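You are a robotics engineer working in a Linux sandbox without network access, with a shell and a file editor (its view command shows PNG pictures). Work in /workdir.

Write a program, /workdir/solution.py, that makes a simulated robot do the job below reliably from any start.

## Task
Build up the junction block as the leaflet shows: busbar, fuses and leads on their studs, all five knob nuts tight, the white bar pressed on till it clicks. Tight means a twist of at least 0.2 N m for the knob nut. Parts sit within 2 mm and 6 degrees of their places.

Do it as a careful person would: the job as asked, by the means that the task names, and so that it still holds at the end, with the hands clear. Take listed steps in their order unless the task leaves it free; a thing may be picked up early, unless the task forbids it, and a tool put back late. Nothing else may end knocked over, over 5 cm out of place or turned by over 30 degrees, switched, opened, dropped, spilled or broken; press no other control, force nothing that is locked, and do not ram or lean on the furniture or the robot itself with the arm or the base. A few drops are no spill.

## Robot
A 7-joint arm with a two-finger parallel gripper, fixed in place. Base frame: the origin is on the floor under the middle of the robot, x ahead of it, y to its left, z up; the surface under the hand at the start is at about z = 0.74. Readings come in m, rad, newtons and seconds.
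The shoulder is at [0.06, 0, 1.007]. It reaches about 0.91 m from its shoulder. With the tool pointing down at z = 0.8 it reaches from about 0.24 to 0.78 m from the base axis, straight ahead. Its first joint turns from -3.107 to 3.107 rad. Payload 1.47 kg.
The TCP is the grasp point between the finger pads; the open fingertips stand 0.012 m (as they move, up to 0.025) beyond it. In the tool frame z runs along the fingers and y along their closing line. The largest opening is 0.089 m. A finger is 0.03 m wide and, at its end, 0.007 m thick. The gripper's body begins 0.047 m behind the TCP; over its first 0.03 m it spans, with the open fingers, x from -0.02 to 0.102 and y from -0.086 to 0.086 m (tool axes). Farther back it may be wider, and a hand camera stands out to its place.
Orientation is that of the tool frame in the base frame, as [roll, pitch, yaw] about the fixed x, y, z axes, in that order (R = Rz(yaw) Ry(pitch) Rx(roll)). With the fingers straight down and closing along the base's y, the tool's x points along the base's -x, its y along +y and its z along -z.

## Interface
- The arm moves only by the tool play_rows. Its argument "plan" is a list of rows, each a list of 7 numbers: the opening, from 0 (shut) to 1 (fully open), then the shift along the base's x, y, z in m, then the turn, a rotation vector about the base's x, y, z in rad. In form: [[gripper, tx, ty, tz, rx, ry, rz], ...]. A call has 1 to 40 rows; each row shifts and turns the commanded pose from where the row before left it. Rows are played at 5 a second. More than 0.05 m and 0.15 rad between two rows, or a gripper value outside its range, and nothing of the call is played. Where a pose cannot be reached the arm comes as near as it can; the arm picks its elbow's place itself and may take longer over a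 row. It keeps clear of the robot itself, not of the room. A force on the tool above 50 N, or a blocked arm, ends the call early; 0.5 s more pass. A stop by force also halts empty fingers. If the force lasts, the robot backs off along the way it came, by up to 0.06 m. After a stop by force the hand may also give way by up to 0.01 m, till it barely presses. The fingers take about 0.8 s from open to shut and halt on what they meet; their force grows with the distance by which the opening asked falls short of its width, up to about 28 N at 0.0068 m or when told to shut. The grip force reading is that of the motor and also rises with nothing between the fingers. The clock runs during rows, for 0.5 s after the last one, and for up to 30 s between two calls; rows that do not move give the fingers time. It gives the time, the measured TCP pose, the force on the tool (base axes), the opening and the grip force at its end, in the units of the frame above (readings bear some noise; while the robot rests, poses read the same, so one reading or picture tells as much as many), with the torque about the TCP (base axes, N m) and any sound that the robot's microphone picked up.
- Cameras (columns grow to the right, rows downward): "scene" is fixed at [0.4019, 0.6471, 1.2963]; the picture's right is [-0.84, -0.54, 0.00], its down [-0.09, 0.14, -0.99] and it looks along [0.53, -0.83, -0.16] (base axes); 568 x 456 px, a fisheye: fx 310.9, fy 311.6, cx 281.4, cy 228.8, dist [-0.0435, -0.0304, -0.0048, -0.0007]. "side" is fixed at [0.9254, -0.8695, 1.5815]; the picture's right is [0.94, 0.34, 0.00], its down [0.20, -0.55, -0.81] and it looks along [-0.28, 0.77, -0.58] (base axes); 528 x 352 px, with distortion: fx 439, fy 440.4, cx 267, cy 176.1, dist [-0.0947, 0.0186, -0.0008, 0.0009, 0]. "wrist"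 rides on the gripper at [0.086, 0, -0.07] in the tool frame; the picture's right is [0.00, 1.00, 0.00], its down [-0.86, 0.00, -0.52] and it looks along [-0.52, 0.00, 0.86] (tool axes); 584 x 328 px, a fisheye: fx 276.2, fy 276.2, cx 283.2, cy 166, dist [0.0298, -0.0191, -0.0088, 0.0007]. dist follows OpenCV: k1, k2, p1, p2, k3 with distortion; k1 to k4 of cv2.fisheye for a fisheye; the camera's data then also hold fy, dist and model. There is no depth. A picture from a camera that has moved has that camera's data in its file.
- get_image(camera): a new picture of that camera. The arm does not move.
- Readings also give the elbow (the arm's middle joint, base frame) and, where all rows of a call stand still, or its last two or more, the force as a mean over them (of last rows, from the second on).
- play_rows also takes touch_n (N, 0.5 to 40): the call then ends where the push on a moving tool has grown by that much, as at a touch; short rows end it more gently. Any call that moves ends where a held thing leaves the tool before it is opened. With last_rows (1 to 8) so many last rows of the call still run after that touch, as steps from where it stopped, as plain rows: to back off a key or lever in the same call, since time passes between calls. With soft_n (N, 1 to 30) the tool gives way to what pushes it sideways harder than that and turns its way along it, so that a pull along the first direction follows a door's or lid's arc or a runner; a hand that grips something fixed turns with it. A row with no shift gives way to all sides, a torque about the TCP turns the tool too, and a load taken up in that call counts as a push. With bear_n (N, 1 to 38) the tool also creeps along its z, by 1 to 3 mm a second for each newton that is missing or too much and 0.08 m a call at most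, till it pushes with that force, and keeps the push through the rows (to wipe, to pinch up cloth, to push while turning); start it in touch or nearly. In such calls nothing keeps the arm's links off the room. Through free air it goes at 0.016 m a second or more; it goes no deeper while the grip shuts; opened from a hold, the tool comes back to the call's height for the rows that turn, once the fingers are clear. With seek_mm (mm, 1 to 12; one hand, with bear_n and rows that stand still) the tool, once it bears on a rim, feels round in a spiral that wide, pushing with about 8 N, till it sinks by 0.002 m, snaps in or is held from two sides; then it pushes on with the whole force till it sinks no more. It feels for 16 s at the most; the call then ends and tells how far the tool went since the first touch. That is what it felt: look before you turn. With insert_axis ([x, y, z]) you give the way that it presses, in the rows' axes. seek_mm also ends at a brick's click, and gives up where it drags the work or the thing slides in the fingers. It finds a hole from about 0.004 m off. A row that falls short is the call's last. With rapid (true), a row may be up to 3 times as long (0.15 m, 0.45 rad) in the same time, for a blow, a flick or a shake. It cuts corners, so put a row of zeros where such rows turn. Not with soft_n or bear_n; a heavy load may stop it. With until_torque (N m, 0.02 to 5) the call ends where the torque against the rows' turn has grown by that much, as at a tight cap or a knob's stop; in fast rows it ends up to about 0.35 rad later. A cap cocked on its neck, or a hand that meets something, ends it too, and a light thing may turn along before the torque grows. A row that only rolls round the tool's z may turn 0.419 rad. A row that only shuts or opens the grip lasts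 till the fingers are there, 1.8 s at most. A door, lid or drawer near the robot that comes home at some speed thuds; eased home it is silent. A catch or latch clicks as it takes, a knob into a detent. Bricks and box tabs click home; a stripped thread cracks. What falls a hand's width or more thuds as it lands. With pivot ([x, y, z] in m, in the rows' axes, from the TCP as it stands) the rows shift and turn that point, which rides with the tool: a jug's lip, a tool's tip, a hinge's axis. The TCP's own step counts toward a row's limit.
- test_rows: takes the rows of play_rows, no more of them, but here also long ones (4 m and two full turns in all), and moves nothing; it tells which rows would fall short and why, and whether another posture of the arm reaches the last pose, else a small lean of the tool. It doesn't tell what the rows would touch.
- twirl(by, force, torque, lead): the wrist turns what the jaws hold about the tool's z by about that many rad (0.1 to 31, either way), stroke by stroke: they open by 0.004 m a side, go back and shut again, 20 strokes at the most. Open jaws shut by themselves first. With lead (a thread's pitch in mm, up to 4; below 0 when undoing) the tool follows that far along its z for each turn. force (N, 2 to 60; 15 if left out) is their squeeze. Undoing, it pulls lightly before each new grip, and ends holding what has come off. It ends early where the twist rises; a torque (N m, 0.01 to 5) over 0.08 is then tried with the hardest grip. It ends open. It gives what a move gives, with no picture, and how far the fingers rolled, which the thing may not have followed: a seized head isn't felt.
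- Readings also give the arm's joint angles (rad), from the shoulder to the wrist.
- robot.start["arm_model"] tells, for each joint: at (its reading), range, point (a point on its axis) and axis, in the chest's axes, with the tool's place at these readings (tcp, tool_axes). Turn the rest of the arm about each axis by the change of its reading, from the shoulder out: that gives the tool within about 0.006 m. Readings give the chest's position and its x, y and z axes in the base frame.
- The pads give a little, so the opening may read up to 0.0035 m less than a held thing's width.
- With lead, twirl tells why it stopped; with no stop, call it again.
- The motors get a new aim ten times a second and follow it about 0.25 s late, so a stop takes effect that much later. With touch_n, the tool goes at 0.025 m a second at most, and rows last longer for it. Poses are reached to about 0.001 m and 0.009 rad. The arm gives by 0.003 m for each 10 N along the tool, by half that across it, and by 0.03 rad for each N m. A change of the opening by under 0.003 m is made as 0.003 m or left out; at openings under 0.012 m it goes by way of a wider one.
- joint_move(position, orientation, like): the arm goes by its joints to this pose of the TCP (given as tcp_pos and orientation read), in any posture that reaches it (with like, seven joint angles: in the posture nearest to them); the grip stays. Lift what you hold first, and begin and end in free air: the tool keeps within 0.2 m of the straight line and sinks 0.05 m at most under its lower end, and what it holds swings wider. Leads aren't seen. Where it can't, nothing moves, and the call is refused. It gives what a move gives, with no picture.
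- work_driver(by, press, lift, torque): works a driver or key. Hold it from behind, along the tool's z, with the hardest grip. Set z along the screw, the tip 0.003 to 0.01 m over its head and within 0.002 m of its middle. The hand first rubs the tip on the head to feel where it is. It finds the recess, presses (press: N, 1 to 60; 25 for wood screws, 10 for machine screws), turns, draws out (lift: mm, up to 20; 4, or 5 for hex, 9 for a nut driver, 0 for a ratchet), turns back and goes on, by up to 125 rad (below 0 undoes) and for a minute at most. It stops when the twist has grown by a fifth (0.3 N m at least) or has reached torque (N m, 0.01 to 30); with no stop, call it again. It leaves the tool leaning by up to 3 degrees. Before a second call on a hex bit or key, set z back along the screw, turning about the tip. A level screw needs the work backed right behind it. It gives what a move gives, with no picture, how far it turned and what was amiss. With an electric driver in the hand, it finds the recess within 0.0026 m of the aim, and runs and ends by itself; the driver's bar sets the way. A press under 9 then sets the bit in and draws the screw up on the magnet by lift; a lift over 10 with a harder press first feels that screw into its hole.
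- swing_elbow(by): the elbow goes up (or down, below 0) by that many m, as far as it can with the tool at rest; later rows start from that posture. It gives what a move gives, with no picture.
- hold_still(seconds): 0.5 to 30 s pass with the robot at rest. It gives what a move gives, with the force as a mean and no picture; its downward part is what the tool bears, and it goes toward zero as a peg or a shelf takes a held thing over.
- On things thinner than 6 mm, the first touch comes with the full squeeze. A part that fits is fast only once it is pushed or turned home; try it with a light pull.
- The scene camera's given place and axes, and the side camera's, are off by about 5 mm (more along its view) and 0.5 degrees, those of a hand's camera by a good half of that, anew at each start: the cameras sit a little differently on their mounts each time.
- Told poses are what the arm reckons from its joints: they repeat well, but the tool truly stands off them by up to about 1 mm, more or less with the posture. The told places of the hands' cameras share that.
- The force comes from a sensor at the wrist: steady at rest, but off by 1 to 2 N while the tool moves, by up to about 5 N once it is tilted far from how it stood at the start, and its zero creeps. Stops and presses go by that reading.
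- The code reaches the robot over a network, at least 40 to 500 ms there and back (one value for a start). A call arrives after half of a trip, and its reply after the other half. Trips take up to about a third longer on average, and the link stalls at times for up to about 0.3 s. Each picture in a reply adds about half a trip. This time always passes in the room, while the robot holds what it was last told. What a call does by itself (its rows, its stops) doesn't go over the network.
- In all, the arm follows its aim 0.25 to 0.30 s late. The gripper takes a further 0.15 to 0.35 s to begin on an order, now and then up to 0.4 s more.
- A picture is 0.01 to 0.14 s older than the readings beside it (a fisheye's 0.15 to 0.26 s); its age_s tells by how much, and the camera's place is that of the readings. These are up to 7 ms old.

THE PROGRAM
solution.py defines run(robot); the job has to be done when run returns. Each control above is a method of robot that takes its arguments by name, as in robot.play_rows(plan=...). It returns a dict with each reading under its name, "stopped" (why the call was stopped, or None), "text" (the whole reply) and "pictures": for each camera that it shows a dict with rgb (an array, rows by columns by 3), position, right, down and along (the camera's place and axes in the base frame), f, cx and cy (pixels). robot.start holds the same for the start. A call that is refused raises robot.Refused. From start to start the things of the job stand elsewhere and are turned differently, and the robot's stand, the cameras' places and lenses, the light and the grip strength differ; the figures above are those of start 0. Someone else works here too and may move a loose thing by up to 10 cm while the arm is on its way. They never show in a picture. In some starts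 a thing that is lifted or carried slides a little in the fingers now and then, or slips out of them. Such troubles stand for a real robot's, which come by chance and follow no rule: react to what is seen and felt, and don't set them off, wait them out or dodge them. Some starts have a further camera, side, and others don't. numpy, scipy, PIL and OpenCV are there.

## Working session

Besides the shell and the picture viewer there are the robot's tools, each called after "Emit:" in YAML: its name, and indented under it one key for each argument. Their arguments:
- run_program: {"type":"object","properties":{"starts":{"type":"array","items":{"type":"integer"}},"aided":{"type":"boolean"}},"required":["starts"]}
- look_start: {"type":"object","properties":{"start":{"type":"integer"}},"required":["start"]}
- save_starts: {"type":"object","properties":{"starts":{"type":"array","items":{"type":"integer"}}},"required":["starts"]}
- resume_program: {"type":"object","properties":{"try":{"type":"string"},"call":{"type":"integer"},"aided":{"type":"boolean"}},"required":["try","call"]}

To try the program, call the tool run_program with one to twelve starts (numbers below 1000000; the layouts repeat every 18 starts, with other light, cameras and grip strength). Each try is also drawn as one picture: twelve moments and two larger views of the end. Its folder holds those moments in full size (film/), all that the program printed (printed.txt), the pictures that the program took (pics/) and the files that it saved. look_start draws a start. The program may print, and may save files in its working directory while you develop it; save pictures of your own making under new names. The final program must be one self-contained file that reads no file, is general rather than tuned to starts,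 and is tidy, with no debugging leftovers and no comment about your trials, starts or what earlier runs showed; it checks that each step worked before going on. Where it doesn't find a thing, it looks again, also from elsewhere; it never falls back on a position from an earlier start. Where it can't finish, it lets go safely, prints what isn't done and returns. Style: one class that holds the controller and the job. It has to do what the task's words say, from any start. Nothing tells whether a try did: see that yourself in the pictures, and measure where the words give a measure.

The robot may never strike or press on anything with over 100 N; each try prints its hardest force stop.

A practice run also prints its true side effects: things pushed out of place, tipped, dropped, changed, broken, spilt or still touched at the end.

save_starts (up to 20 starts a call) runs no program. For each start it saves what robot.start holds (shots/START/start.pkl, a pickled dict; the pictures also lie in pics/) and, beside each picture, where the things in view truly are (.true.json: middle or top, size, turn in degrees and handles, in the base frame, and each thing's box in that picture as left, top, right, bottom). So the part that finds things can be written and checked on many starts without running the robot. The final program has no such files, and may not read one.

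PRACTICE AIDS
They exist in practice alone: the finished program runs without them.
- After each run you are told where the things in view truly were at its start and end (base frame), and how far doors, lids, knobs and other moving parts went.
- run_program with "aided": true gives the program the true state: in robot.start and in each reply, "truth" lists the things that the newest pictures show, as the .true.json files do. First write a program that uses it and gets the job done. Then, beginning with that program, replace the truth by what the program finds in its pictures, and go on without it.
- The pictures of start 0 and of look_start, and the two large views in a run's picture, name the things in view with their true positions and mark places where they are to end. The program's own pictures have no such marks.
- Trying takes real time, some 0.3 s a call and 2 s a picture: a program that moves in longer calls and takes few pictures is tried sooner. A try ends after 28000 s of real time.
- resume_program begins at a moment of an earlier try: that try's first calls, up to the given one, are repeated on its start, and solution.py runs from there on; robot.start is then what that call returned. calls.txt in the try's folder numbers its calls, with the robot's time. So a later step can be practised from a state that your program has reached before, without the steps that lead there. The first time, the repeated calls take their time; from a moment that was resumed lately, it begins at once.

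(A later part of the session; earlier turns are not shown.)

```bash
cd /workdir; cat src/b_vision.py
```

```text
# --------------------------------------------------------------------------------------- vision


def project(view, points):
    """The pixels of points in a fisheye picture."""
    x, y, z = np.moveaxis(carried(inv(view.camera), points), -1, 0)
    across = np.hypot(x, y) + 1e-9
    angle = np.minimum(np.arctan2(across, z), 1.25)
    scale = angle * np.polyval([*view.dist[::-1], 1], angle * angle) / across
    return np.stack([x * scale, y * scale], -1) * view.focal + view.centre


def in_picture(view, pixels):
    size = np.array(view.image.shape[1::-1])
    return (((pixels > 2) & (pixels < size - 3)).all(-1)
            & (norm((pixels - view.centre) / view.focal, axis=-1) < 1.0))


def sampled(view, pixels):
    return cv2.remap(view.image, pixels.astype(np.float32), None, cv2.INTER_CUBIC)


def material_odds(rgb):
    """For each pixel, how well it goes with each of the MATERIALS, from 0 to 1."""
    def features(colours):
        r, g, b = np.moveaxis(np.log(np.maximum(colours, 0, dtype=np.float32) + 10), -1, 0)
        return np.stack([r - g, b - g, (r + g + b) * 0.15], -1)

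    seen, known = features(rgb), features(np.array(SAMPLES, np.float32))
    nearness = (2 * seen @ known.T - (known * known).sum(1)) / 0.012
    odds = np.exp(nearness - nearness.max(-1, keepdims=True))
    odds = odds @ SAMPLE_USE / odds.sum(-1, keepdims=True)
    return np.dstack([odds, np.ones_like(odds[..., 0])])


def grid(centre, half, step):
    """A level square of cells, on which pictures and models are compared."""
    count = 2 * int(half / step) + 1
    return Record(corner=np.array(centre[:2]) - count // 2 * step, z=centre[2], step=step,
                  count=count)


def paint(area, eye, things, ground=-1):
    """The material that the things show in each cell of the area, as seen from the eye."""
    canvas = np.full((area.count, area.count), ground, np.int16)
    solids = [(carried(thing.pose, solid.corners), solid)
              for thing in things for solid in thing.shape.solids if solid.material]
    ceiling = eye[2] - 10
    for corners, solid in sorted(solids, key=lambda entry: entry[0][:, 2].max()):
        below = corners[:, 2] < ceiling
        if not below.all():
            a, b = np.moveaxis(corners[solid.edges[np.ptp(1 * below[solid.edges], 1) > 0]], 1, 0)
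            corners = np.vstack([corners[below],
                                 a + (b - a) * (ceiling - a[:, 2:]) / (b - a)[:, 2:]])
        if below.any():
            flat = eye[:2] + (corners - eye)[:, :2] * (area.z - eye[2]) / (corners - eye)[:, 2:]
            cells = ((flat - area.corner) / area.step * 16).round().astype(np.int32)
            cv2.fillConvexPoly(canvas, cv2.convexHull(cells), MATERIALS.index(solid.material),
                               shift=4)
    return canvas


def evidence(view, area, known):
    """How much better each material explains each cell than the known things do, how well it
    goes with the cell at all, and how sharply the cell is seen."""
    x, y = np.meshgrid(*(area.corner[:, None] + np.arange(area.count) * area.step))
    points, eye = np.dstack([x, y, np.full_like(x, area.z)]), view.camera[:3, 3]
    pixels = project(view, points)
    odds = material_odds(sampled(view, pixels))
    expected = paint(area, eye, known, MATERIALS.index('any'))
    gain = odds - np.take_along_axis(odds, expected[..., None], 2)
    seen = in_picture(view, pixels) & (paint(area, eye, [view.fingers]) < 0)
    sharpness = seen * (eye[2] - area.z) / norm(points - eye, axis=2) ** 3
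    return gain, odds, sharpness.astype(np.float32)


def mosaic(views, area, known):
    """The gain and the odds of several views, merged, by the material's name."""
    total, weight = np.zeros((2, area.count, area.count, len(MATERIALS)), np.float32), 0
    for view in views:
        gain, odds, sharpness = evidence(view, area, known)
        total, weight = total + np.stack([gain, odds]) * sharpness[..., None], weight + sharpness
    return [dict(zip(MATERIALS, np.moveaxis(layers, 2, 0) / np.maximum(weight, 1e-12)))
            for layers in total]


def blobs(area, mask, width):
    """The outlines of the patches of a mask that are at least so wide, the largest first."""
    kernel = cv2.getStructuringElement(cv2.MORPH_ELLIPSE, (int(width / area.step) | 1,) * 2)
    mask = cv2.morphologyEx(mask.astype(np.uint8), cv2.MORPH_CLOSE, np.ones((3, 3)))
    mask = cv2.morphologyEx(mask, cv2.MORPH_OPEN, kernel)
    found = cv2.findContours(mask, cv2.RETR_EXTERNAL, cv2.CHAIN_APPROX_NONE)[0]
    return [(outline[:, 0] * area.step + area.corner).astype(np.float32)
            for outline in sorted(found, key=cv2.contourArea, reverse=True)]


def match(shape, poses, span, step, views, known):
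    """Slides the shape, in each of the poses, up to span over the table, and returns the place that
    explains the views best: its pose, its score, the part of its silhouette that is news and the
    part that has the right colour."""
    slack = int(span / step)
    centre = np.mean([carried(pose, shape.middle) for pose in poses], 0)
    inner = grid(centre, 1.4 * shape.radius + 15, step)
    outer = grid(centre, (inner.count // 2 + slack + 0.5) * step, step)
    layers = []
    for view in views:
        if in_picture(view, project(view, carried(poses[0], shape.corners))).any():
            gain, odds, sharpness = evidence(view, outer, known)
            weight = (sharpness > 0) * sharpness.max()
            layers.append((view.camera[:3, 3], gain * weight[..., None], odds, weight))
    results = []
    for pose in poses if layers else []:
        scores, stamps = np.zeros((2 * slack + 1,) * 2), []
        for eye, gain, _, _ in layers:
            stamps.append(paint(inner, eye, [Record(shape=shape, pose=pose)]))
            for material in np.unique(stamps[-1])[1:]:
                stamp = np.uint8(stamps[-1] == material)
                x, y, w, h = cv2.boundingRect(stamp)
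                scores += cv2.matchTemplate(
                    gain[y:y + h + 2 * slack, x:x + w + 2 * slack, material].astype(np.float32),
                    np.float32(stamp[y:y + h, x:x + w]), cv2.TM_CCORR)
        row, column = np.unravel_index(scores.argmax(), scores.shape)
        size, right = 1e-12, 0
        for (_, _, odds, weight), stamp in zip(layers, stamps):
            y, x = np.nonzero(stamp >= 0)
            size += weight[y + row, x + column].sum()
            right += weight[y + row, x + column] @ odds[y + row, x + column, stamp[y, x]]
        results.append(Record(pose=shift((column - slack) * step, (row - slack) * step) @ pose,
                              score=scores.max() * step ** 2, news=scores.max() / size,
                              right=right / size))
    return sorted(results, key=lambda result: -result.score)


def hidden(points, eye, things):
    """Which points the things hide from the eye."""
    def crossing(solid):
        start, slope = local @ solid.planes[:, :3].T + solid.planes[:, 3], ray @ solid.planes[:, :3].T
        reach = -start / np.where(abs(slope) < 1e-9, 1e-9, slope)
        return (np.where(slope < 0, reach, 0).max(1).clip(0),
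                np.where(slope >= 0, reach, length[:, None]).min(1))

    result, length = np.zeros(len(points), bool), norm(eye - points, axis=1)
    for thing in things:
        local = carried(inv(thing.pose), points)
        ray = (carried(inv(thing.pose), eye) - local) / length[:, None]
        along = ((thing.shape.middle - local) * ray).sum(1).clip(0)
        if norm(local + ray * along[:, None] - thing.shape.middle, axis=1).min() > thing.shape.radius:
            continue
        holes = [crossing(solid) for solid in thing.shape.solids if not solid.material]
        for enter, leave in (crossing(solid) for solid in thing.shape.solids if solid.material):
            blocked = leave - enter > 0.2
            for opens, closes in holes:
                blocked &= (opens - enter > 0.2) | (leave - closes > 0.2)
            result |= blocked
    return result


def visible_marks(view, thing, known):
    """The points on the thing's edges that show in the view, and the edges' directions."""
    marks, eye = thing.shape.marks, view.camera[:3, 3]
    first, second = (marks[:, 6:14].reshape(-1, 2, 4) @ (inv(thing.pose) @ [*eye, 1]) > 0).T
    marks = marks[(first != second) | (marks[:, 14] > 0) & (first | (marks[:, 15] > 0))]
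    marks = marks[in_picture(view, project(view, carried(thing.pose, marks[:, :3])))]
    if len(marks):
        marks = marks[~hidden(carried(thing.pose, marks[:, :3]), eye, [thing, view.fingers, *known])]
    return marks[:, :6]


def edge_offsets(view, pixels, normals, search):
    """How far along the normals the picture's edges lie from the pixels, and how clear they are."""
    steps = np.arange(-search - 1, search + 1.01, 0.5)
    lines = pixels[:, None] + steps[:, None] * normals[:, None]
    sideways = normals[:, None, ::-1] * [-1, 1]
    profile = np.mean([sampled(view, lines + side * sideways) for side in (-1, 0, 1)], 0).clip(0)
    slope, light_slope = (norm(p[:, 2:] - p[:, :-2], axis=2) for p in (profile, profile ** 2.2))
    peaks = (slope[:, 1:-1] >= slope[:, :-2]) & (slope[:, 1:-1] > slope[:, 2:])
    merit = peaks * slope[:, 1:-1] * np.exp(-0.7 * (steps[2:-2] / search) ** 2)
    row, best = np.arange(len(pixels)), merit.argmax(1) + 1
    strength = slope[row, best] * (merit.max(1) > 0)
    # Blur acts on light, not on pixel values, so the edge lies where the light changes fastest.
    for _ in range(2):
        best += light_slope[row[:, None], best[:, None] + [-1, 0, 1]].argmax(1) - 1
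        best = best.clip(1, slope.shape[1] - 2)
    before, at, after = (light_slope[row, best + k] for k in (-1, 0, 1))
    fraction = 0.25 * (before - after) / np.minimum(before - 2 * at + after, -1e-6)
    return steps[best + 1] + fraction.clip(-0.3, 0.3), np.minimum(strength / 15, 1) * (strength > 4)


def fit_edges(shape, pose, views, known, freedom, axes=None, mount_freedom=(1e-6,) * 6,
              searches=(4, 3, 2, 1.5)):
    """Moves the shape till its edges lie on those in the views. The freedoms tell how far it may
    be off along and about the axes, and how far the camera may be off on its mount. Returns the
    pose, the correction of the mount and the part of the edges that was found."""
    axes = shift(*carried(pose, shape.middle)) if axes is None else axes
    stiffness = 1 / np.r_[freedom, mount_freedom] ** 2
    sights = [(view, visible_marks(view, Record(shape=shape, pose=pose), known)) for view in views]
    sights = [(view, marks) for view, marks in sights if len(marks)]
    state, fit = np.zeros(12), Record(pose=pose, mount=np.eye(4), support=0.0)
    for search in searches if sights else []:
        rows = []
        for view, marks in sights:
            view = Record(**{**vars(view), 'camera': view.camera @ fit.mount})
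            points = carried(fit.pose, marks[:, :3])
            pixels = project(view, points)
            motion = np.dstack([project(view, points + 0.1 * axis) - pixels for axis in np.eye(3)]) * 10
            normals = np.einsum('nij,nj->ni', motion, marks[:, 3:] @ fit.pose[:3, :3].T)[:, ::-1] * [-1, 1]
            normals /= norm(normals, axis=1, keepdims=True) + 1e-12
            pull = np.einsum('ni,nij->nj', normals, motion)
            levers = [sign * part @ frame[:3, :3] for frame, sign in ((axes, 1), (view.camera, -1))
                      for part in (pull, np.cross(points - frame[:3, 3], pull))]
            rows.append(np.column_stack([*levers, *edge_offsets(view, pixels, normals, search)]))
        rows = np.vstack(rows)
        lever, offsets, clarity, change = rows[:, :12], rows[:, 12], rows[:, 13], np.zeros(12)
        for _ in range(6):
            weight = clarity / (1 + ((offsets - lever @ change) / (0.3 * search)) ** 2) ** 2
            change = np.linalg.solve(lever.T @ (lever * weight[:, None]) + np.diag(stiffness),
                                     lever.T @ (weight * offsets) - stiffness * state)
        state += change
        fit = Record(pose=axes @ shift(*state[:3]) @ turn(*state[3:6]) @ inv(axes) @ pose,
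                     mount=shift(*state[6:9]) @ turn(*state[9:]),
                     support=np.mean(clarity * (abs(offsets - lever @ change) < 0.7)))
    return fit


def make_view(picture, tool, opening, balance, mount):
    """A picture with its camera, and the fingers that stand in its way."""
    camera = np.eye(4)
    camera[:3] = np.c_[picture['right'], picture['down'], picture['along'],
                       1000 * np.array(picture['position'])]
    solids = [box(corners[:, 0], side * corners[:, 1], corners[:, 2], 'any')
              for corners in finger_boxes(opening + 1) for side in (1, -1)]
    fingers = Record(pose=tool, shape=Record(solids=solids, middle=np.zeros(3), radius=150))
    return Record(image=cv2.GaussianBlur(np.float32(picture['rgb']), (0, 0), 0.5) * balance,
                  camera=camera @ mount, fingers=fingers, dist=picture['dist'],
                  focal=np.array([picture['f'], picture['fy']]),
                  centre=np.array([picture['cx'], picture['cy']]))


def colour_balance(views):
    """The gains for red, green and blue that make the mat look like MAT."""
    pixels = np.vstack([view.image[::4, ::4].reshape(-1, 3) for view in views])
    red, green, blue = pixels.T
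    greenish = (green > 1.15 * red) & (green > 0.95 * blue) & (green > 35)
    return np.float32(MAT / np.median(pixels[greenish], 0))
```

```bash
cd /workdir; sed -n 1,500p src/c_job.py
```

```text
# ------------------------------------------------------------------------------------------ job

SHOULDER = np.array([60.0, 0.0, 1007.0])
ARM_REACH = 645.0       # from the shoulder to the wrist, with the elbow not quite straight
WRIST = (247.0, 76.0)   # how far the wrist lies behind the TCP, and off the tool's axis
ROLL_LIMIT = 2.7        # of the camera, either way from pointing away from the shoulder
PITCH_LIMITS = (-0.52, 1.08)
LEAN_LIMIT = 0.92       # sideways, with the fingertips on the table
THREAD = 1.25           # the studs' pitch
CABLE = 6.3             # the leads' radius
STROKE = 4.9            # one turn of the wrist on a nut

# The leaflet's steps in their order: each part and its place in the block's frame.
STEPS = [('busbar', shift(0, 0, 40) @ turn(z=pi / 2)),
         ('blue fuse', shift(-25.5, -55, 40)), ('yellow fuse', shift(-25.5, 55, 40)),
         ('blue lead', shift(-51, -55, 44.7)), ('yellow lead', shift(-51, 55, 44.7)),
         ('red lead', shift(0, 0, 43.5)),
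         ('nut', shift(0, 55, 44.3)), ('nut', shift(0, 0, 46)), ('nut', shift(0, -55, 44.3)),
         ('nut', shift(-51, 55, 47.2)), ('nut', shift(-51, -55, 47.2)),
         ('bar', shift(-136, 0, 59) @ turn(z=pi / 2))]
BUILT_UP = model([box((-70, 20), (-75, 75), (30, 82), 'any'),      # the room that the parts will take
                  box((-195, -70), (-70, 70), (0, 66), 'any')], 6.0)

# Holds on the parts: the width in the jaws, the point that is gripped and how far the fingertips
# pass it. The second group is for parts that lie on their side or back.
HOLDS = {name: Record(width=width, point=point, depth=depth) for name, width, point, depth in [
    ('busbar', 20, (0, 0, 1.5), 4), ('fuse', 19, (0, 0, 6.8), 1.8), ('lead', 13, (-44, 0, 6.3), 4.8),
    ('nut', 26.6, (0, 0, 20.5), 4.5), ('bar', 16, (0, 0, 7), 4),
    ('nut neck', 16, (0, 0, 4), 3.5), ('fuse tabs', 68, (0, 0, 3.5), 3),
    ('fuse side', 13.6, (0, 0, 6.8), 1.8), ('bar side', 14, (0, 0, 7), -3)]}

# For each kind of part:
#   others: further places along the part to grip it by
#   turns: the number of its turns onto itself about the vertical
#   lists: the rolls about its length at which it can lie
#   hover: how far over its place it hangs clear of the studs
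#   rest: how far over its place it may come to rest once it is on them
KINDS = {
    'busbar': Record(others=(-25, 25), turns=2, lists=(0,), hover=21, rest=5.5),
    'fuse': Record(others=(-8, 8), turns=2, lists=(0, pi / 2, -pi / 2, pi), hover=20, rest=5.5),
    'lead': Record(others=(12, -25, -55, -83, -134), turns=1, lists=np.arange(-2, 4) * pi / 3, hover=22, rest=4.5),
    'nut': Record(turns=24, hover=16, rest=12),
    'bar': Record(others=(-65, -35, 35, 65), turns=2, lists=(0, pi / 2), hover=18, rest=8),
}
PITCHES = (0, 0.3, -0.3, 0.55, 0.8, 1.0)
NUDGES = [(0, 0), (0, 0), (0.9, 0), (-0.9, 0), (0, 0.9), (0, -0.9)]

LYING = (3, 3, 1e-3, 1e-4, 1e-4, 0.05)      # how far a pose may be off, for fit_edges
LOOSE = (3, 3, 3, 0.1, 0.1, 0.1)
MOUNT = (3, 3, 3, 0.005, 0.005, 0.005)
SETTLED = (0.5, 0.5, 1e-3, 1e-4, 1e-4, 0.002)
GRIPPED = (0.6, 0.2, 0.02, 0.003, 0.003, 0.003)
FIRM = (0.1, 0.2, 0.02, 0.003, 0.003, 0.003)


def telling_materials(name):
    return {'block': ['slate'], 'board': ['white'], 'busbar': ['copper'], 'bar': ['white'],
            'nut': ['black', 'brass']}.get(name, name.split()[:1])


def lowest(thing):
    return carried(thing.pose, thing.shape.corners)[:, 2].min()


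def middle(thing):
    return carried(thing.pose, thing.shape.middle)


def resting(shape, attitude, x, y, z):
    """The pose of the shape in that attitude, with its middle over (x, y), standing at height z."""
    centre = carried(attitude, shape.middle)
    return shift(x - centre[0], y - centre[1], z - carried(attitude, shape.corners)[:, 2].min()) @ attitude


def half_turn(shape, axis):
    return about(shape.middle, turn(*pi * np.array(axis)))


def rolled(shape, roll):
    """The attitude of the shape, rolled so about its length, with both of its ends on the ground."""
    x, _, z = carried(turn(x=roll), shape.corners).T
    rise = z[x < shape.middle[0]].min() - z[x > shape.middle[0]].min()
    return turn(y=-rise / np.ptp(x)) @ turn(x=roll)


def ways_to_grip(part):
    """Lists of ways to take the part as it lies. Those of the first list bring it on, to its place or
    toward upright. The others, ever more awkward, serve to move it to where one of those can be had."""
    def ways(hold, headings, pitches=PITCHES, asides=(0,), alongs=(0,), skews=(0,)):
        return [Record(hold=HOLDS[hold], heading=heading, pitch=pitch, aside=aside, along=along, skew=skew)
                for heading, pitch, aside, along, skew in product(headings, pitches, asides, alongs, skews)]

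    name, pose = part.name.split()[-1], part.pose
    if name != 'nut':
        roll, headings = list_angle(pose), bearing(pose[:, 0]) + np.array([0, pi])
        hold = name + ' side' if name in ('fuse', 'bar') and 1 < abs(roll) < 2 else name
        alongs = [along for along in part.kind.others if HOLDS[hold].point[0] + along > part.shape.low[0]]
        rest = ways(hold, headings, alongs=(0, *alongs), skews=(0, -0.3, 0.3, -0.6, 0.6, -0.9, 0.9))
        if abs(roll) < 1 or name == 'bar':
            best = ways(hold, headings[:part.kind.turns], (0,))
        elif name == 'lead':
            best = []
        else:
            best = ways('fuse tabs', headings[:1 + (abs(roll) > 2)] - np.sign(roll) * pi / 2, (-0.25,), (-6,))
    else:
        all_round = bearing(pose[:, 2]) + np.arange(24) * pi / 12
        headings = all_round if np.sin(tilt(pose)) < 0.15 else all_round[::12]
        if tilt(pose) < 0.7:
            best, rest = ways('nut', headings, (0,)), ways('nut', all_round, asides=(0, -7, 7))
        elif tilt(pose) > 2.3:
            best = ways('nut neck', headings, PITCH_LIMITS[:1], (-4, -9))
            rest = ways('nut neck', all_round, asides=(-4, -9))
        else:
            best = ways('nut', headings[:1], [max(PITCH_LIMITS[1] - 0.05 - tilt(pose), PITCH_LIMITS[0])])
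            rest = ways('nut', headings, skews=(0, -0.4, 0.4))
    return [best] + [[way for way in rest if (abs(way.pitch) > 0.6) + 2 * np.ceil(abs(way.skew) / 0.7) == rank]
                     for rank in range(6)]


def arm_state(tool):
    """The tool's azimuth, radius and height round the shoulder, its roll and its lean."""
    offset = tool[:3, 3] - SHOULDER
    local = turn(z=-bearing(offset)) @ tool
    axis = np.cross([0, 0, -1], local[:3, 2])
    lean = axis / (norm(axis) + 1e-12) * (pi - tilt(tool))
    roll = bearing((turn(*-lean) @ local)[:3, 0])
    return np.array([bearing(offset), norm(offset[:2]), tool[2, 3], roll, *lean[:2]])


def arm_pose(azimuth, radius, z, roll, lean_x, lean_y):
    return (shift(*SHOULDER[:2]) @ turn(z=azimuth) @ shift(radius, 0, z) @ turn(lean_x, lean_y)
            @ hand(roll))


def wrist(tool):
    side = carried(inv(tool), SHOULDER)[:2]
    return carried(tool, [*side / norm(side) * WRIST[1], -WRIST[0]])


def in_reach(tool):
    return 230 < norm(wrist(tool) - SHOULDER) < ARM_REACH - 2 and abs(arm_state(tool)[3]) < ROLL_LIMIT


def overreach(tool):
    """The level shift by which the wrist lies beyond the arm's reach."""
    x, y, z = wrist(tool) - SHOULDER
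    return max(1 - np.sqrt(max(ARM_REACH ** 2 - z ** 2, 0)) / np.hypot(x, y), 0) * np.array([x, y, 0])


def drawn_in(tool):
    return shift(*-overreach(tool)) @ tool


def leaned_in(tool, pivot, headway):
    """The pose, leaned about the pivot as far as it takes for it to be reached with room to rise."""
    lean = np.cross(overreach(shift(z=headway) @ tool), [0, 0, 1]) / (wrist(tool) - pivot)[2]
    return about(pivot, turn(*lean)) @ tool


def straight(start, end, step, angle=0.14):
    """Poses from start to end, at most step and angle apart."""
    move, rotation = end[:3, 3] - start[:3, 3], rotation_vector(end @ inv(start))
    count = max(1, int(np.ceil(max(norm(move) / step, norm(rotation) / angle))))
    return [shift(*part * move) @ about(start[:3, 3], turn(*part * rotation)) @ start
            for part in np.arange(1, count + 1) / count]


def box_distance(points, low, high):
    outside = np.maximum(np.maximum(low - points, points - high), 0)
    return np.sqrt(np.einsum('ij,ij->i', outside, outside).min(initial=1e4))


class JunctionBlockJob:
    """Moves the arm, keeps track of the things on the table and does the leaflet's steps.

    A step that meets a setback raises RuntimeError; the part is then looked for and taken anew.
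    """

    def __init__(self, robot):
        self.robot = robot
        self.heard = ''                 # the sounds since the last part was picked up
        self.note(robot.start)
        self.aim = self.tool            # the commanded pose
        self.opening = FULL_OPENING     # the commanded opening
        self.balance = np.ones(3, np.float32)
        self.mount = np.eye(4)          # from the camera's told place to its true one
        self.camera_on_tool = inv(self.tool) @ self.view_of(robot.start).camera
        self.table_z = 740.0
        self.table = self.block = None
        self.things = []                # all that stands on the table
        self.held = None                # the part in the jaws; its grip is its pose in the tool
        self.to_do = list(STEPS)

    # ------------------------------------------------------------------------------------ moving

    def note(self, reply):
        roll, pitch, yaw = reply['orientation']
        self.tool = (shift(*1000 * np.array(reply['tcp_pos'])) @ turn(z=yaw) @ turn(y=pitch)
                     @ turn(x=roll))
        self.width = 1000 * reply['grip_width']
        self.heard += reply.get('text', '').partition('heard:')[2].partition('\n')[0]
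        self.reply = reply

    def play(self, poses, still=0, **options):
        """Moves the tool through the poses and tells whether it got to the last."""
        poses = [self.aim, *poses]
        poses += poses[-1:] * still
        for first in range(0, len(poses) - 1, 40):
            batch = poses[first:first + 41]
            self.note(self.robot.play_rows(plan=self.rows(batch), **options))
            if self.reply['stopped'] or 'out of reach' in self.reply['text']:
                self.aim = self.tool
                return False
            self.aim = batch[-1]
        return True

    def rows(self, poses):
        return [[float(value) for value in (self.opening / FULL_OPENING, *(b - a)[:3, 3] / 1000,
                                            *rotation_vector(b @ inv(a)))]
                for a, b in zip(poses, poses[1:])]

    def glide(self, goal, way=None):
        """Moves through free air, straight or along the way, and makes sure that it arrives."""
        for _ in range(3):
            if not self.play(way or straight(self.aim, goal, 15), still=2):
                raise RuntimeError(f'a move ended early ({self.reply["stopped"] or "out of reach"})')
            # Contact leaves the commanded pose uncertain; the poses reached in free air restore it.
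            error = inv(self.aim) @ self.tool
            if norm(error[:3, 3]) < 2 and norm(rotation_vector(error)) < 0.02:
                self.aim = self.aim @ shift(*0.3 * error[:3, 3]) @ turn(*0.3 * rotation_vector(error))
                return
            self.aim, way = self.tool, None
        raise RuntimeError('the arm does not follow')

    def rise(self, height):
        self.glide(drawn_in(shift(z=height) @ self.aim))

    def bear(self, force, rows):
        """Pushes down with that force for a while and eases off."""
        for push in (force, 1):
            self.play([], still=rows, bear_n=push)
        self.aim = shift(z=self.tool[2, 3] - self.aim[2, 3]) @ self.aim

    def lower(self, goal, beyond, touch):
        """Goes down to the goal and so far beyond, or till it touches; tells how far over the goal
        it stopped."""
        near, end = (shift(z=min(z, self.aim[2, 3] - goal[2, 3])) @ goal for z in (10 - beyond, -beyond))
        if not self.play(straight(self.aim, near, 5) + straight(near, end, 2), touch_n=touch):
            self.aim = shift(z=self.tool[2, 3] - goal[2, 3]) @ goal
        return self.aim[2, 3] - goal[2, 3]

    def set_opening(self, opening):
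        self.opening = min(opening, FULL_OPENING)
        self.play([], still=2)

    def cloud(self, without=None):
        """Points on the skin of all that the hand has to keep clear of."""
        points = np.vstack([np.zeros((0, 3))] + [carried(thing.pose, thing.shape.skin)
                                                 for thing in self.known(without, self.held)])
        return points[points[:, 2] > self.table_z + 1]

    def clearance(self, tool, opening, cloud, load=None):
        """How near the hand in that pose, with the part in it, comes to the points."""
        points = carried(inv(tool), cloud)
        gap = norm(cloud - wrist(tool), axis=1).min(initial=200) - 55
        if load:
            gap = min(gap, box_distance(carried(inv(load.grip), points), load.shape.low, load.shape.high))
        points[:, 1] = abs(points[:, 1])
        points = points[(points[:, 1] < 130) & (abs(points[:, 0] - 40) < 120)]
        return min(gap, *(box_distance(points, *corners)
                          for corners in (*finger_boxes(opening), *body_boxes(opening))))

    def headroom(self, tool, opening):
        """How far the hand's body and the wrist stay over the table."""
        corners = [corner for low, high in body_boxes(opening) for corner in product(
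            (low[0], high[0]), (-high[1], high[1]), (low[2], high[2]))]
        return min(carried(tool, corners)[:, 2].min(), wrist(tool)[2] - 55) - self.table_z

    def routes(self, goal):
        """Ways to the goal, up, round the shoulder and down, that keep clear of everything."""
        start, end, cloud = arm_state(self.aim), arm_state(goal), self.cloud()
        if start[3] * self.reply['joint angles'][6] > 1:
            start[3] -= np.sign(start[3]) * 2 * pi
        opening = max(self.opening, self.width)

        def leg(a, b, fineness=1):
            d = b - a
            count = int(np.ceil(fineness * max(norm([d[0] * max(a[1], b[1]), d[1], d[2]]) / 40,
                                               (abs(d[0] + d[3]) + norm(d[4:]) * (1 + abs(d[0]))) / 0.14)))
            return [drawn_in(arm_pose(*a + d * (i + 1) / count)) for i in range(count)]

        def is_free(tool):
            loads = [Record(pose=tool @ self.held.grip, shape=self.held.shape)] if self.held else []
            return (self.headroom(tool, opening) > 30
                    and carried(tool, (0, 0, TIP))[2] > self.table_z + 42
                    and all(lowest(load) > self.table_z + 38 for load in loads)
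                    and self.clearance(tool, opening, cloud, self.held) > 7)

        for radius, rise in product((900, 520, 420), (0, 15, 30, 50, 80, 120, 170, 230)):
            floor = min(start[2], end[2]) + rise
            stops = [[state[0], r, max(state[2], floor), *state[3:]] for state, r in (
                (start, start[1]), (start, min(start[1], radius)),
                (end, min(end[1], radius)), (end, end[1]))]
            stops = np.array([start, *stops, end])
            if is_free(drawn_in(arm_pose(*stops[1]))) and all(
                    is_free(tool) for a, b in zip(stops[1:4], stops[2:5]) for tool in leg(a, b, 2)) and all(
                    self.clearance(tool, opening, cloud) > 1 for tool in leg(stops[4], end, 4)):
                yield [tool for a, b in zip(stops, stops[1:]) for tool in leg(a, b)] or [goal]

    def travel(self, goal, then=None):
        """Goes to the goal if there is a way to it, and on from it to then; tells if there was."""
        for way in islice(self.routes(goal), 3):
            trial = [self.aim, *way[::-1][::len(way) // 36 + 1][::-1], goal if then is None else then]
            if 'would fall short' not in self.robot.test_rows(plan=self.rows(trial)):
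                self.glide(goal, way)
                return True
        return False

    def unwind(self):
        """Brings the empty arm back to its usual posture if its joints have wound up."""
        joints, azimuth = self.reply['joint angles'], arm_state(self.aim)[0]
        if abs(joints[2]) > 1.4 or abs(joints[4]) > 1.6:
            goal = arm_pose(azimuth, 440, self.table_z + 330, 0, 0, 0)
            if not self.travel(goal):
                self.play(straight(self.aim, shift(z=150) @ self.aim, 30))
            self.note(self.robot.joint_move(position=(goal[:3, 3] / 1000).tolist(),
                                            orientation=[pi, 0.0, float(azimuth)],
                                            like=[float(azimuth), 0.0, 0.0, 1.9, 0.0, 1.4, 0.0]))
            trace('unwind', joints, self.reply['joint angles'], self)
            self.aim = self.tool

    # ----------------------------------------------------------------------------------- looking

    def view_of(self, reply):
        return make_view(reply['pictures']['wrist'], self.tool, self.width, self.balance, self.mount)

    def look(self):
        return self.view_of(self.robot.get_image(camera='wrist'))

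    def known(self, *without):
        return [thing for thing in self.things if all(thing is not other for other in without)]

    def scenery(self, *without):
        return [self.table, *self.known(*without)]

    def look_around(self):
        """Pictures of the whole table, from high up."""
        self.opening, views = FULL_OPENING, []
        stops = list(zip(np.radians(np.arange(-72, 73, 24)), [0.9, 0.6] * 4))
        for azimuth, lean in stops if arm_state(self.aim)[0] < 0 else stops[::-1]:
            if self.travel(arm_pose(azimuth, 440, self.table_z + 330, 0, 0, -lean)):
                views.append(self.look())
        return views

    def look_at(self, target, count, distance, without=None):
        """Pictures of a point from so many sides."""
        self.opening, views, cloud = FULL_OPENING, [], self.cloud()
        choices = []
        for roll, pitch, farther in product(np.arange(-2.4, 2.5, 0.4), (0, 0.3, 0.6, 0.9), (1, 1.25, 1.6)):
            tool = hand(bearing(target - SHOULDER) + roll, pitch)
            camera = tool @ self.camera_on_tool
            tool = shift(*target - carried(camera, (0, 0, distance * farther))) @ tool
            eye = carried(tool, self.camera_on_tool[:3, 3])
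            if in_reach(tool) and self.clearance(tool, FULL_OPENING, cloud) > 20:
                covered = hidden(target + np.c_[ring(10, 6), np.zeros(6)], eye, self.known(without))
                choices.append(Record(tool=tool, ray=camera[:3, 2], roll=roll,
                                      cost=pitch + 2 * (farther - 1) + 4 * covered.mean()))
        rays = []
        while choices and len(views) < count:
            roll = arm_state(self.aim)[3]
            choices.sort(key=lambda choice: choice.cost + 0.15 * abs(choice.roll - roll) + sum(
                5 * max(0.75 - norm(choice.ray - ray), 0) for ray in rays))
            choice = choices.pop(0)
            if self.travel(choice.tool):
                views.append(self.look())
                rays.append(choice.ray)
        return views

    def add(self, name, shape, pose):
        self.things.append(Record(name=name, shape=shape, pose=pose, kind=KINDS.get(name.split()[-1]),
                                  grip=None, misses=[], setbacks=0, done=False))
        return self.things[-1]

    def supports(self, name, spot, without):
        """The heights at which a part may lie at the spot: on the table or on what stands there."""
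        heights = {0, 18} if name == 'busbar' else {0}
        for thing in self.known(without):
            for solid in thing.shape.solids:
                corners = np.float32(carried(thing.pose, solid.corners))
                outline = cv2.convexHull(corners[:, :2].copy())
                if solid.material and cv2.pointPolygonTest(outline, tuple(spot[:2].tolist()), True) > -18:
                    heights.add(round(corners[:, 2].max() - self.table_z))
        return [self.table_z + height for height in heights if height < 62]

    def search(self, name, shape, views, area, gain, width, without=None):
        """The best place for the shape among the unexplained patches of its material, or None."""
        known, results = self.scenery(without), []
        attitudes = [turn(z=yaw) for yaw in np.linspace(0, 2 * pi, 72, endpoint=False)]
        if name == 'nut':
            attitudes = [np.eye(4), turn(x=pi)]
        mask = sum(gain[material].clip(0) for material in telling_materials(name)) > 0.35
        for outline in blobs(area, mask, width)[:10]:
            centre, sides, _ = cv2.minAreaRect(outline)
            if max(sides) > 0.4 * shape.radius and norm(centre - SHOULDER[:2]) < 930:
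                heights = self.supports(name, np.array(centre), without)
                poses = [resting(shape, attitude, *centre, z) for attitude in attitudes for z in heights]
                step = max(1.5, shape.radius / 40)
                results += match(shape, poses, 25 + 0.3 * shape.radius, step, views, known)[:1]
        results = [result for result in results if result.news > 0.3 and result.right > 0.55]
        if not results:
            return None
        best = max(results, key=lambda result: result.news + result.right)
        return fit_edges(shape, best.pose, views, known[1:], LYING, searches=(3, 2, 1.5)).pose

    def read_table(self, views):
        """Finds the table, the block and all that is in the way."""
        area = grid((300, 0, self.table_z), 950, 4)
        mats = blobs(area, mosaic(views, area, [])[1]['mat'] > 0.5, 20)
        if not mats:
            raise RuntimeError('the table was not found')
        (x, y), (length, depth), angle = cv2.minAreaRect(mats[0])
        top = box((4 - length / 2, length / 2 - 4), (4 - depth / 2, depth / 2 - 4), (-1, 0), 'mat')
        self.table = Record(shape=model([top], 200),
                            pose=shift(x, y, self.table_z) @ turn(z=np.radians(angle)))
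        self.things = []
        gain = mosaic(views, area, self.scenery())[0]
        pose = self.search('block', SHAPES['block'], views, area, gain, 100)
        if pose is None:
            raise RuntimeError('the block was not found')
        self.block = self.add('block', SHAPES['block'], pose)
        for outline in blobs(area, gain['white'] > 0.4, 20)[:1]:
            leaflet, centre = leaflet_model('white'), outline.mean(0)
            poses = [resting(leaflet, turn(z=bearing(centre) + yaw), *centre, self.table_z)
                     for yaw in np.arange(-1.4, 1.4, 0.07)]
            pose = match(leaflet, poses, 200, 8, views, self.scenery())[0].pose
            pose = fit_edges(leaflet, pose, views, self.things, (10, 10, *LYING[2:]),
                             searches=(8, 5, 3, 2)).pose
            self.add('leaflet', leaflet_model('any'), pose)
        gain = mosaic(views, area, self.scenery())[0]
        pose = self.search('board', SHAPES['board'], views, area, gain, 30)
        if pose is not None:
            self.add('board', SHAPES['board'], pose)
        gain = mosaic(views, area, self.scenery())[0]
        for outline in blobs(area, gain['any'] * (gain['mat'] == 0) > 0.6, 44):
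            corners = cv2.boxPoints(cv2.minAreaRect(outline))
            corners += 12 * (corners - corners.mean(0)) / norm(corners - corners.mean(0), axis=1)[:, None]
            solid = prism(*[np.c_[corners, np.full(4, z)] for z in (0, 110)], 'any')
            self.add('clutter', model([solid], 10), shift(z=self.table_z))

    def find_parts(self, views):
        """Adds the parts that are not yet known."""
        area = grid((300, 0, self.table_z + 10), 950, 3)
        gain = mosaic(views, area, self.scenery())[0]
        names = [name for name, _ in STEPS] + ['green fuse']
        for name in sorted(set(names), key=lambda name: (-SHAPES[name].radius, name)):
            for _ in range(names.count(name) - sum(thing.name == name for thing in self.things)):
                pose = self.search(name, SHAPES[name], views, area, gain, 12 if name == 'nut' else 7)
                if pose is not None:
                    self.add(name, SHAPES[name], pose)

    def calibrate(self, overview):
        """Measures the block from all sides, and with it how the camera sits on its mount."""
        block = self.block
        views = overview + self.look_at(carried(block.pose, (-50, 0, 40)), 4, 210, block)

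        def adjust(freedom, searches):
            fit = fit_edges(block.shape, block.pose, views, self.known(block), freedom,
                            mount_freedom=MOUNT, searches=searches)
            if fit.support < 0.3:
                raise RuntimeError('the block could not be measured')
            block.pose, self.mount = fit.pose, self.mount @ fit.mount
            for view in views:
                view.camera = view.camera @ fit.mount

        adjust((5, 5, 3, *LYING[3:]), np.repeat((14, 10, 7, 5, 3, 2), 3))
        self.opening = 0
        deck = block.pose @ shift(-45, 0, DECK + TIP) @ hand(0)
        if not self.travel(shift(z=35) @ deck) or self.lower(deck, 8, 3) < -7:
            raise RuntimeError('the height of the block could not be felt')
        self.bear(3, 4)
        self.table_z = self.tool[2, 3] - TIP - DECK
        self.rise(45)
        for thing in self.scenery():
            thing.pose[2, 3] = self.table_z
        adjust(LYING, np.repeat((6, 4, 3, 2, 1.5), 2))

    def take_stock(self):
        """Finds everything on the table."""
        views = self.look_around()
        self.balance = colour_balance(views)
        for view in views:
            view.image *= self.balance
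        self.read_table(views)
        self.calibrate(views)
        for thing in self.things:
            if thing.name in ('board', 'leaflet'):
                thing.pose = fit_edges(thing.shape, thing.pose, views, self.known(thing), LYING).pose
        self.find_parts(views)

    def identify(self, part, views):
```

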